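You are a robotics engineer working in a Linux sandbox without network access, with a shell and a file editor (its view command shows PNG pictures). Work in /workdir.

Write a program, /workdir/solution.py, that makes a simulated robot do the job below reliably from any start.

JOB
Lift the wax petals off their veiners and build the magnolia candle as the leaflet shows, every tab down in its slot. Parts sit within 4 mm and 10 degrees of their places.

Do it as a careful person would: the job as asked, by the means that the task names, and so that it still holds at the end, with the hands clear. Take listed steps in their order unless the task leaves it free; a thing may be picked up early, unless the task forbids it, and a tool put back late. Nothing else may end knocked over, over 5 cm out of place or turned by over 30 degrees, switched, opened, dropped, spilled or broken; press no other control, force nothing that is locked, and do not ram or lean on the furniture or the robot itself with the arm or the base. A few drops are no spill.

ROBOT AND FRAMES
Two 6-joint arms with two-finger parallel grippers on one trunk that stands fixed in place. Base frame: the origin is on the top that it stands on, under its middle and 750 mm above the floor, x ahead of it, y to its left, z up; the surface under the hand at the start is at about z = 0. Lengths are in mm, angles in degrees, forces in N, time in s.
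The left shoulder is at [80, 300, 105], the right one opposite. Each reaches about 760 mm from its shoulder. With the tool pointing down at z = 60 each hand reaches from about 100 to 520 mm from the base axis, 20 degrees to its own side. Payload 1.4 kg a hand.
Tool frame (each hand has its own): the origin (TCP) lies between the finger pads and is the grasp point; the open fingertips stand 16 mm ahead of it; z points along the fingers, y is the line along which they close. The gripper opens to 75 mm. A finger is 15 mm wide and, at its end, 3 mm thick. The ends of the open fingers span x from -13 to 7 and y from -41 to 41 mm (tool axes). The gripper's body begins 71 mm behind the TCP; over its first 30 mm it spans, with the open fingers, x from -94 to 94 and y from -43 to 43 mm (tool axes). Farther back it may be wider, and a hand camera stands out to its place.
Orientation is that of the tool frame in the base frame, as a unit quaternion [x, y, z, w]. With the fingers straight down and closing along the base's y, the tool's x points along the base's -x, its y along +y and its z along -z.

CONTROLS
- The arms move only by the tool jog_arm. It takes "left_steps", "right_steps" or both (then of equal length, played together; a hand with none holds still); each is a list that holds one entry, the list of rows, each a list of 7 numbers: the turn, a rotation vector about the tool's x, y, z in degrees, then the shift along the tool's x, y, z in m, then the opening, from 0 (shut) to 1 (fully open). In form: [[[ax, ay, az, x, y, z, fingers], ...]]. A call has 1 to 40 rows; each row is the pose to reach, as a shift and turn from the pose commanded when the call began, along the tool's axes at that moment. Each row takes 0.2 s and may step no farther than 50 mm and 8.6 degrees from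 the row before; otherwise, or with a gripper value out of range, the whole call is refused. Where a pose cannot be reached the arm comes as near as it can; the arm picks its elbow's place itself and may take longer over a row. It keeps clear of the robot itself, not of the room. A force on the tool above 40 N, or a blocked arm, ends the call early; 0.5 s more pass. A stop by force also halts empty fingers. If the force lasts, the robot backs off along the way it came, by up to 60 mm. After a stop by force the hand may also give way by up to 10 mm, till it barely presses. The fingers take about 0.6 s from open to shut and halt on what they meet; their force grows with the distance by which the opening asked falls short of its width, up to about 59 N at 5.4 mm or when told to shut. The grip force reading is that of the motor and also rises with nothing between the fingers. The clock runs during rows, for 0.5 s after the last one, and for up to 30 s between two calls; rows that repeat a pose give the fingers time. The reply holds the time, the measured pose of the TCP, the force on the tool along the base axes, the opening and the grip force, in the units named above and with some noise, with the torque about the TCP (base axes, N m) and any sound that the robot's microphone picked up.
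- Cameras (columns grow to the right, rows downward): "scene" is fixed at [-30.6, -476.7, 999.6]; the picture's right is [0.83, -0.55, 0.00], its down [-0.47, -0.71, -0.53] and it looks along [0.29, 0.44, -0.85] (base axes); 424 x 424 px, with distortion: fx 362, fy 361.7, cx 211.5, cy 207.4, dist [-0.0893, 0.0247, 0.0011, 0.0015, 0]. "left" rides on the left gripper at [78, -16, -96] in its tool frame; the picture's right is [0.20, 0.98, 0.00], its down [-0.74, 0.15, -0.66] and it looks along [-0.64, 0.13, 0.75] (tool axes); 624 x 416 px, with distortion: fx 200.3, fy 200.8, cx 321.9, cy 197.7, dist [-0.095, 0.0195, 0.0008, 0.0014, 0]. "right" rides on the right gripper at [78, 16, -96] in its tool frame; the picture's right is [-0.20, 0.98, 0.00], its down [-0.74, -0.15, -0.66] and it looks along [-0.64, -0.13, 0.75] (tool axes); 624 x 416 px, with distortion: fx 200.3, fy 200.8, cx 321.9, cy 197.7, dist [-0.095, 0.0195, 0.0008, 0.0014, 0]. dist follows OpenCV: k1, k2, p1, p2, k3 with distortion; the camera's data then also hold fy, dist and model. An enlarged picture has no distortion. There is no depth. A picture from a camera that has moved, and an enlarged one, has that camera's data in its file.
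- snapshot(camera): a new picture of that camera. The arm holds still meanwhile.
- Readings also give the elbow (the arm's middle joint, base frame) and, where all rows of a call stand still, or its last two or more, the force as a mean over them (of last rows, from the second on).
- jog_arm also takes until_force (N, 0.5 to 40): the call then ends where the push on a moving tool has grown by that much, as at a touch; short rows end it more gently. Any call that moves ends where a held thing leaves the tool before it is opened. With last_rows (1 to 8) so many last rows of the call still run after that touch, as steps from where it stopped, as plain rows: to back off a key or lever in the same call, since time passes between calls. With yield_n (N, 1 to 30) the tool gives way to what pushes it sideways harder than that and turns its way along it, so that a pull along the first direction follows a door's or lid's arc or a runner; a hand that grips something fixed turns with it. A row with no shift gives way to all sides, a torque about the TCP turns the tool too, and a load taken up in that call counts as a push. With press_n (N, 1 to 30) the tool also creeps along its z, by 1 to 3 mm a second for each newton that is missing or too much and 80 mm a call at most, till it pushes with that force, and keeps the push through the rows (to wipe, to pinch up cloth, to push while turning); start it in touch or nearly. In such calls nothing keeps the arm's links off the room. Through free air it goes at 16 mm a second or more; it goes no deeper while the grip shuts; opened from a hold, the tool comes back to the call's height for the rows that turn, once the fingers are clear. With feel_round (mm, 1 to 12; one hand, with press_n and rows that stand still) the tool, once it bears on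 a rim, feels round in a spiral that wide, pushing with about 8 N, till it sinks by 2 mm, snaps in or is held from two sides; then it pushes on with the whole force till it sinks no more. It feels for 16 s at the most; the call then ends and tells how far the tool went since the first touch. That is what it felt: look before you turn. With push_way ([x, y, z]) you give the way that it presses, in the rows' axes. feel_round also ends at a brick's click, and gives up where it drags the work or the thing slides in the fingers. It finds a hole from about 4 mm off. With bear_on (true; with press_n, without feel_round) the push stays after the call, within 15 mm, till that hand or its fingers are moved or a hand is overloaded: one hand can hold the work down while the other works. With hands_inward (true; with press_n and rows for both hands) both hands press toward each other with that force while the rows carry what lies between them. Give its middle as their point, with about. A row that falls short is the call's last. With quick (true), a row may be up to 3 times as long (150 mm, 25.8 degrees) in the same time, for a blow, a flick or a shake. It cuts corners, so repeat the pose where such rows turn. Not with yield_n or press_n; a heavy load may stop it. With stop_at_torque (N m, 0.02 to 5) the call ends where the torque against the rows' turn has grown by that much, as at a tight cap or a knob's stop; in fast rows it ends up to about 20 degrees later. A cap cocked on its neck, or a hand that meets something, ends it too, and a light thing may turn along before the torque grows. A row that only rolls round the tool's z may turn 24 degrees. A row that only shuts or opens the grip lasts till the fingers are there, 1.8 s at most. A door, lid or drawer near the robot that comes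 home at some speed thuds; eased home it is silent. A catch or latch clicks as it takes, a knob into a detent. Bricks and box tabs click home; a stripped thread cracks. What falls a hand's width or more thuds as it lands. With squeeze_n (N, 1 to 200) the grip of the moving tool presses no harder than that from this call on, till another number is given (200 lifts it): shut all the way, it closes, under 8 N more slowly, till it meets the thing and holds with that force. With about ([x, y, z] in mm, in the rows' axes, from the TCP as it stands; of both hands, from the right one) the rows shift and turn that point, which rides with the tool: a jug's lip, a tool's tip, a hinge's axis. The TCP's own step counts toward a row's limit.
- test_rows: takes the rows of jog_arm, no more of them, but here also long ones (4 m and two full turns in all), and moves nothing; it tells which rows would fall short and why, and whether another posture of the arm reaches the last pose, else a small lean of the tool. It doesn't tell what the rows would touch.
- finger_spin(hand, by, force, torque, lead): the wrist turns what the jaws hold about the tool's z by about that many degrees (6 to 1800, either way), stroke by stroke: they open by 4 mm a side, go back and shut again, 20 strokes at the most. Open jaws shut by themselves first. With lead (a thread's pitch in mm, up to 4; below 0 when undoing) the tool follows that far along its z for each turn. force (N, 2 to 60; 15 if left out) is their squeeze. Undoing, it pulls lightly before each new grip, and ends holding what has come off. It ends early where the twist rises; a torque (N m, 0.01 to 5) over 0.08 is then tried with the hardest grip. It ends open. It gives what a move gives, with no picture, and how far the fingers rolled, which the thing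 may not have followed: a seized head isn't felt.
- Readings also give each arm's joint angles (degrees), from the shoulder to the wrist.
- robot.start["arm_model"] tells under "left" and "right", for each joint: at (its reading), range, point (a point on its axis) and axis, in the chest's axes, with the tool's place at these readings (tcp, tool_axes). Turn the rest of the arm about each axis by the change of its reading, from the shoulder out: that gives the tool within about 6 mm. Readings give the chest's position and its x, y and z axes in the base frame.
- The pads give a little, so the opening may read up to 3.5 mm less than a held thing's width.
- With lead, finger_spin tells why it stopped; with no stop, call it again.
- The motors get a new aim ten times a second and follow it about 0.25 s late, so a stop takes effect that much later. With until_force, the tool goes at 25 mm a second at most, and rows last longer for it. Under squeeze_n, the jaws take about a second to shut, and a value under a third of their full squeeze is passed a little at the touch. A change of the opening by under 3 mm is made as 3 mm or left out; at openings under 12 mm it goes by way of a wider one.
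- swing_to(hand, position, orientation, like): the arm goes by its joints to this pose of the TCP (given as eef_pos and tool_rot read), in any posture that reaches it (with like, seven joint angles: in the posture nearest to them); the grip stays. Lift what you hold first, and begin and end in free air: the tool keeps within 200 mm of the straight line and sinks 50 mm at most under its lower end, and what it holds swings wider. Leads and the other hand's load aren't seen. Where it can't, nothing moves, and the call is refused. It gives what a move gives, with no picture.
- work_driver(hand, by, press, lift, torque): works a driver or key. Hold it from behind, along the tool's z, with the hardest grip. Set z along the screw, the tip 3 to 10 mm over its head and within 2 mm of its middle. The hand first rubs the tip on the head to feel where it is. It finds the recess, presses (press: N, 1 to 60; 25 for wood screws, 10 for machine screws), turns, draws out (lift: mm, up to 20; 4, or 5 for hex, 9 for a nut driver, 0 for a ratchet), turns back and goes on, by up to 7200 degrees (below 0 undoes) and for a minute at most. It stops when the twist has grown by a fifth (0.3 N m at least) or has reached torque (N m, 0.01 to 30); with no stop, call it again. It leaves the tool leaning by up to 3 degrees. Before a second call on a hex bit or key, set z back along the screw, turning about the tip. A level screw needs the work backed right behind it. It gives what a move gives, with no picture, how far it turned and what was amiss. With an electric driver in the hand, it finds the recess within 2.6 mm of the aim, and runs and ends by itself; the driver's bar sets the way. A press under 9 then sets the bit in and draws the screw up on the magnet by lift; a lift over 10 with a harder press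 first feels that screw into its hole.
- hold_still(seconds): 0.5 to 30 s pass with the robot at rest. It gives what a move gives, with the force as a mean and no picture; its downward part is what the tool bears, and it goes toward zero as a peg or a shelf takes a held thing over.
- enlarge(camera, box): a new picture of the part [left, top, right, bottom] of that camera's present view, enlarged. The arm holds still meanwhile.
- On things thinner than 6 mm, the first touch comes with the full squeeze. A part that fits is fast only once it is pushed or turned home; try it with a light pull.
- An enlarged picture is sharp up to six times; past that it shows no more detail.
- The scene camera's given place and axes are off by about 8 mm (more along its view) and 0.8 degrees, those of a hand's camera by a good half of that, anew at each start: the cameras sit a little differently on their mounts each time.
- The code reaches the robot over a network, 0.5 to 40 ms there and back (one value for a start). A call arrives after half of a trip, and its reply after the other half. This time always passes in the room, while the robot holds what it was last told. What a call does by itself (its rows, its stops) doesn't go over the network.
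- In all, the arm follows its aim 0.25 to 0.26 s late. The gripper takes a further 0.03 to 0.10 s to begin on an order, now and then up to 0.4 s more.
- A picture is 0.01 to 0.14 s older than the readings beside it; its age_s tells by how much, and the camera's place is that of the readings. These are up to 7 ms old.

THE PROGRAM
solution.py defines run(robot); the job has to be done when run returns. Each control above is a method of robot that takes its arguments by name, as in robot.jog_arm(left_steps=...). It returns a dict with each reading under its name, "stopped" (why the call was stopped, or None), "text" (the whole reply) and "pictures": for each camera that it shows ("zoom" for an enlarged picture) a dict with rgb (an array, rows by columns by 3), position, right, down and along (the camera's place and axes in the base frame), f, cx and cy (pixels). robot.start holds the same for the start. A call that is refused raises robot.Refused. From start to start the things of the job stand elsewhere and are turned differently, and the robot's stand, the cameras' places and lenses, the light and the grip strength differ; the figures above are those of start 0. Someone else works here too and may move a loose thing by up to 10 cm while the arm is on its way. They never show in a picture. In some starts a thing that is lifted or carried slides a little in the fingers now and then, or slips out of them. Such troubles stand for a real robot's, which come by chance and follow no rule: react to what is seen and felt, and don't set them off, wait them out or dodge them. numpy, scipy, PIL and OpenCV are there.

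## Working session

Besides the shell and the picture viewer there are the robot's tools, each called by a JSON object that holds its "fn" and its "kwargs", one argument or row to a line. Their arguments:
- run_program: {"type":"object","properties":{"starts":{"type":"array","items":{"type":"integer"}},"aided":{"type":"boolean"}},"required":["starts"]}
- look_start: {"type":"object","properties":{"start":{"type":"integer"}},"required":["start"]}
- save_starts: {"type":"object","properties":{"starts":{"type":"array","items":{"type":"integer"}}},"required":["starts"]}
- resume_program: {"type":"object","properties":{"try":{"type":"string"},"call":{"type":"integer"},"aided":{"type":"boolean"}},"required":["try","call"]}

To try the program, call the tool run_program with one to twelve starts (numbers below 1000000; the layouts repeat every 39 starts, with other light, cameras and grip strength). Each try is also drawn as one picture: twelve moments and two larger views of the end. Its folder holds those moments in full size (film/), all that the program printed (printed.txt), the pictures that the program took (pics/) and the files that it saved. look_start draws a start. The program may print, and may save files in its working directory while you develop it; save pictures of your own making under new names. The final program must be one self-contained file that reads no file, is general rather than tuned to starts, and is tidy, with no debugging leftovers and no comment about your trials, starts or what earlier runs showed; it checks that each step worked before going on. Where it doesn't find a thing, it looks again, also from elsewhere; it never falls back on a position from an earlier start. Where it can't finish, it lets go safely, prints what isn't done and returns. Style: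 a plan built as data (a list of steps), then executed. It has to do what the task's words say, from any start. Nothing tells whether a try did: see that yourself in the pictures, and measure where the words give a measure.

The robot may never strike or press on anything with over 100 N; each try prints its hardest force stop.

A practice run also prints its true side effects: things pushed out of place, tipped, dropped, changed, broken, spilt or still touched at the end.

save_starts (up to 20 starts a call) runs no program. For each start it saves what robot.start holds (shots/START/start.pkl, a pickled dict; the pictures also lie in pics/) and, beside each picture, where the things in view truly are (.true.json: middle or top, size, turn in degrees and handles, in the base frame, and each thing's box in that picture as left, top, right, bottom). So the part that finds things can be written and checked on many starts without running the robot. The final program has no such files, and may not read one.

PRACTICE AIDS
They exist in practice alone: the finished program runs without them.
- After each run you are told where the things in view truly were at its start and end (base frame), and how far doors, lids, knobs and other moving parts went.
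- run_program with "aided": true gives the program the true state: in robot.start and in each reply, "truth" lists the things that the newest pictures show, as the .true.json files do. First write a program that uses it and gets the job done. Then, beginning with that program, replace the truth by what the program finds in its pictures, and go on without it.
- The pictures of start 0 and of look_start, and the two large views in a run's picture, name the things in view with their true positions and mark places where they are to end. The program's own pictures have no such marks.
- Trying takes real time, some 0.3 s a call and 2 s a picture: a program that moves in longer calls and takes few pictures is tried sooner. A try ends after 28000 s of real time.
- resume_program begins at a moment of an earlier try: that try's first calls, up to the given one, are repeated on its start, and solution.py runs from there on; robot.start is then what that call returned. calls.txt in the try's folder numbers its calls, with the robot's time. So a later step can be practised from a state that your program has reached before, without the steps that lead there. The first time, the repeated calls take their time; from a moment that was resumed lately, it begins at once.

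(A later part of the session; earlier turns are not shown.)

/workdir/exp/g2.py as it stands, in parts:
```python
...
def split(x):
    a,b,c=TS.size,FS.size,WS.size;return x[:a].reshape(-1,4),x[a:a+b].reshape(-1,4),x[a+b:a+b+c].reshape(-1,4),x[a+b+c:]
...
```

View /workdir/v/c172.png

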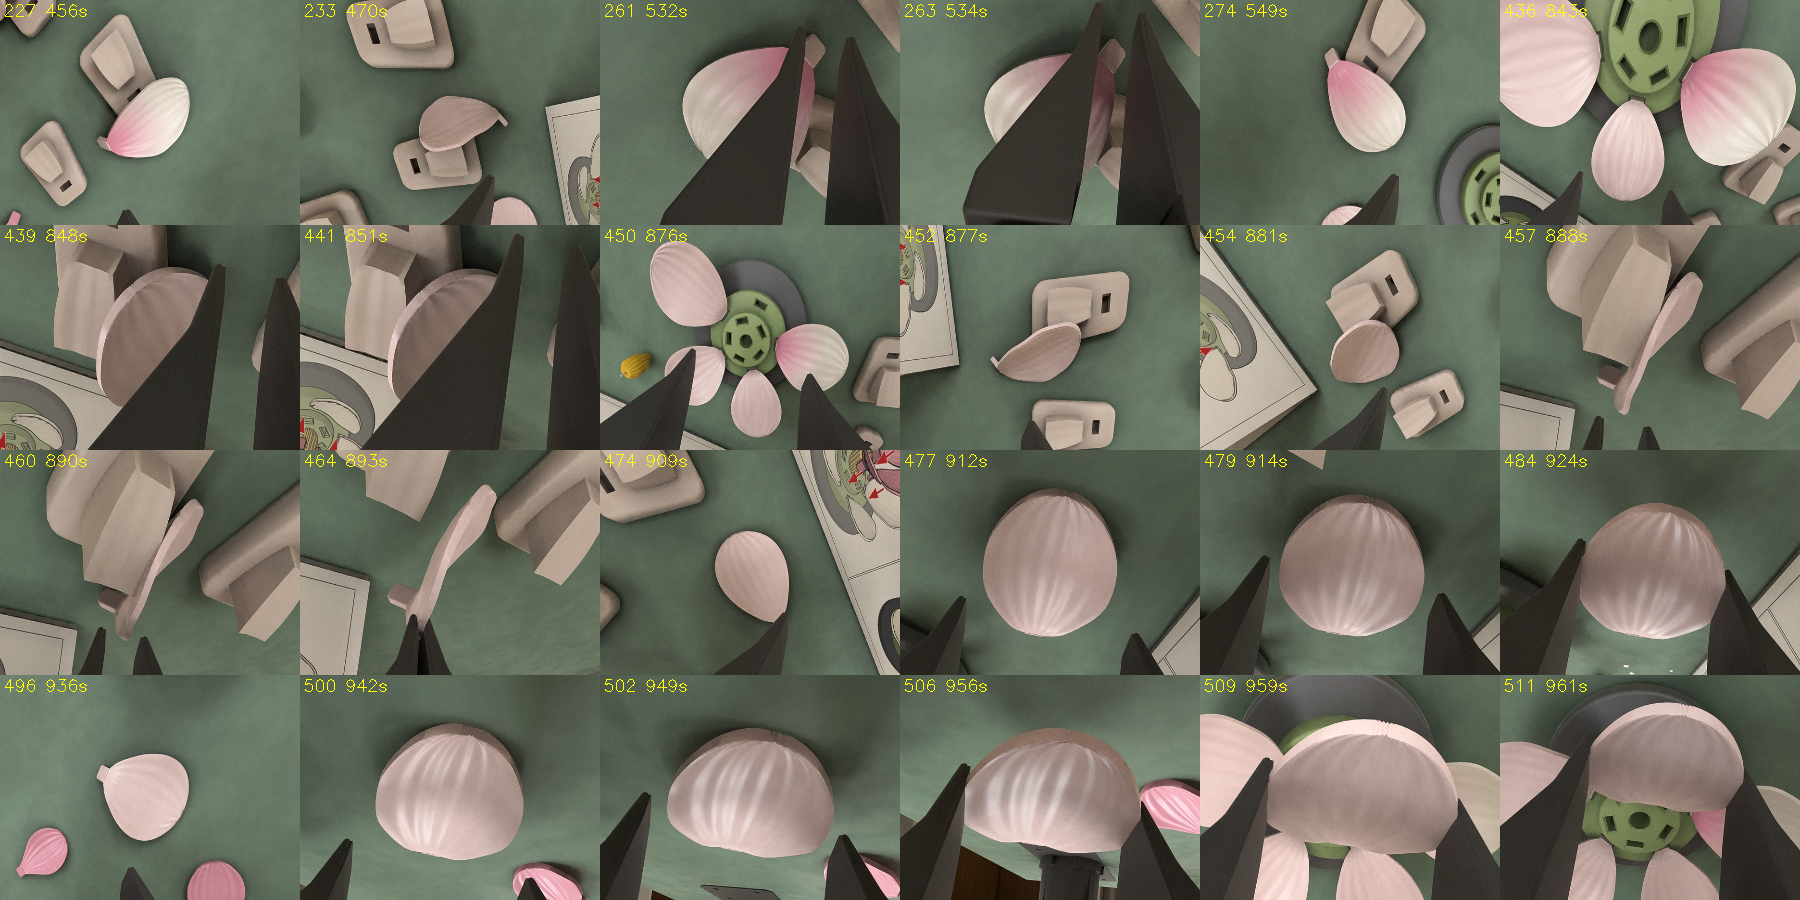

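```bash
cd /workdir; cmp solution.py runs/074_start164/solution.py && echo same; grep -n -i -E "#.*(trial|earlier run|start [0-9]|debug|todo)" solution.py; grep -n "print(" solution.py; python3 - <<'E'
import cv2,glob,numpy as np,os
R='runs/074_start168'
T={int(l.split()[0]):float(l.split()[1]) for l in open(R+'/calls.txt') if l[0].isdigit()}
n=lambda f:int(os.path.basename(f).split('_')[0])
fs=sorted(glob.glob(R+'/pics/*.png'),key=n)[-48:]
ims=[]
for f in fs:
    im=cv2.resize(cv2.imread(f),(200,150));cv2.putText(im,'%d %ds'%(n(f),T[n(f)]),(3,16),0,.5,(0,255,255),1);ims.append(im)
cv2.imwrite('v/c168.png',np.vstack([np.hstack(ims[i:i+8]) for i in range(0,len(ims),8)]))
E
```

```text
same
2326:            print(f"{step.name}: {setback}")
2340:    print("Not done: " + "; ".join(step.name for step in not_done) if not_done else "The magnolia candle is built.")
Traceback (most recent call last):
  File "<stdin>", line 8, in <module>
KeyError: 758
```

View /workdir/v/c168.png

```text
The path /workdir/v/c168.png does not exist. Please provide a valid path.
```

```bash
cd /workdir; python3 - <<'E'
import cv2,glob,numpy as np,os
R='runs/074_start168'
n=lambda f:int(os.path.basename(f).split('_')[0])
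fs=sorted(glob.glob(R+'/pics/*.png'),key=n)[-48:]
ims=[]
for f in fs:
    im=cv2.resize(cv2.imread(f),(200,150));cv2.putText(im,'%d'%n(f),(3,16),0,.5,(0,255,255),1);ims.append(im)
cv2.imwrite('v/c168.png',np.vstack([np.hstack(ims[i:i+8]) for i in range(0,len(ims),8)]))
E
```

```text
(no output)
```

View /workdir/v/c168.png

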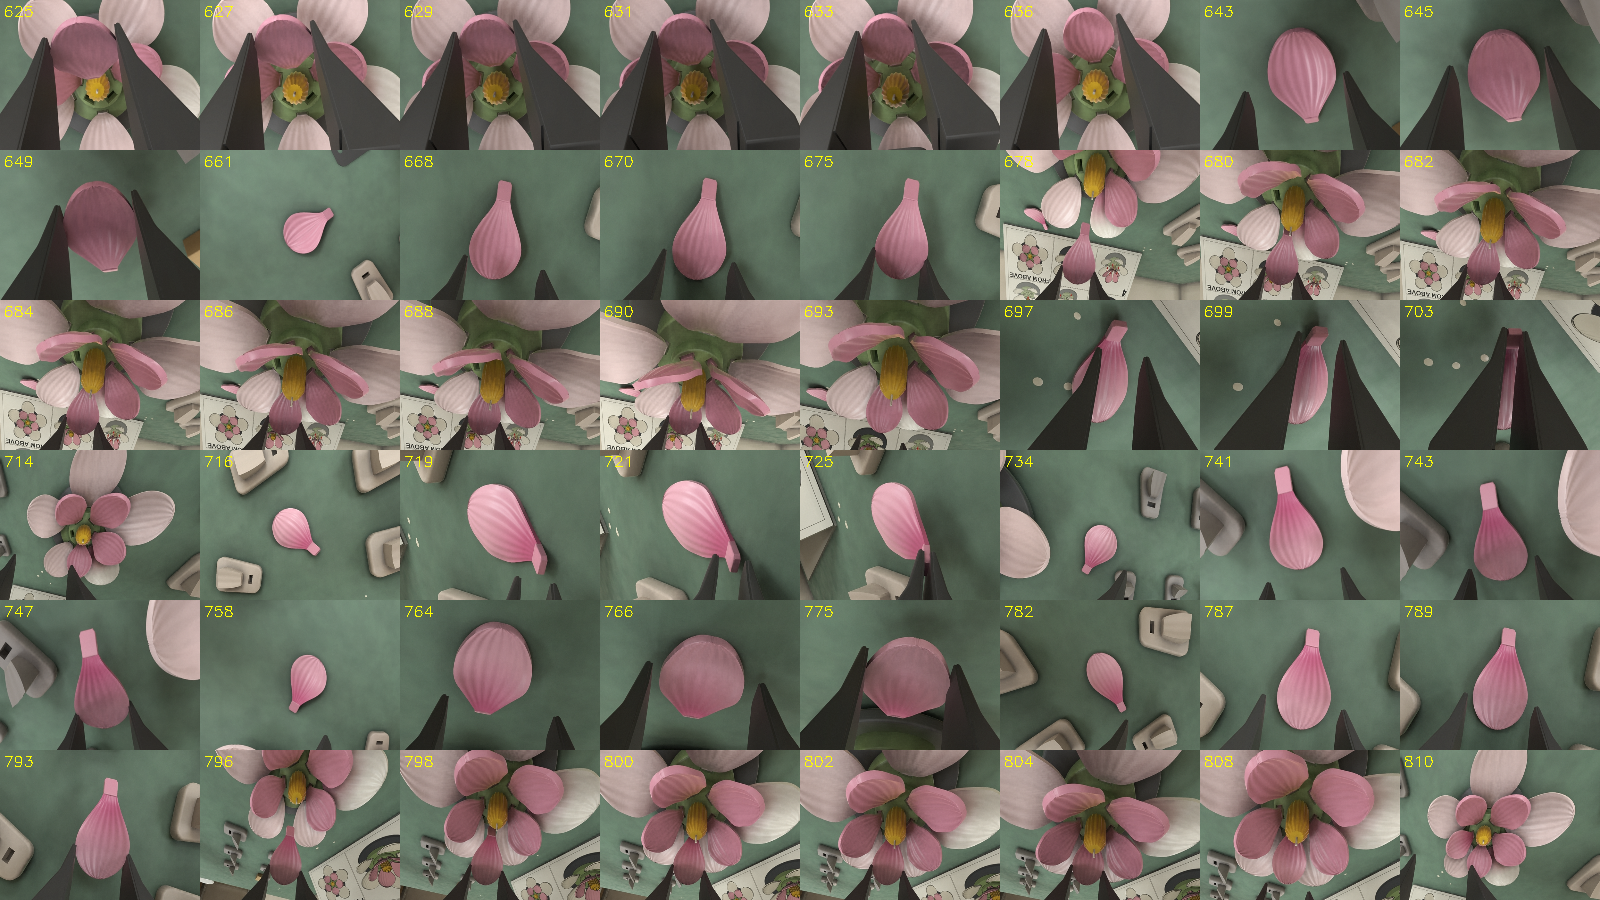

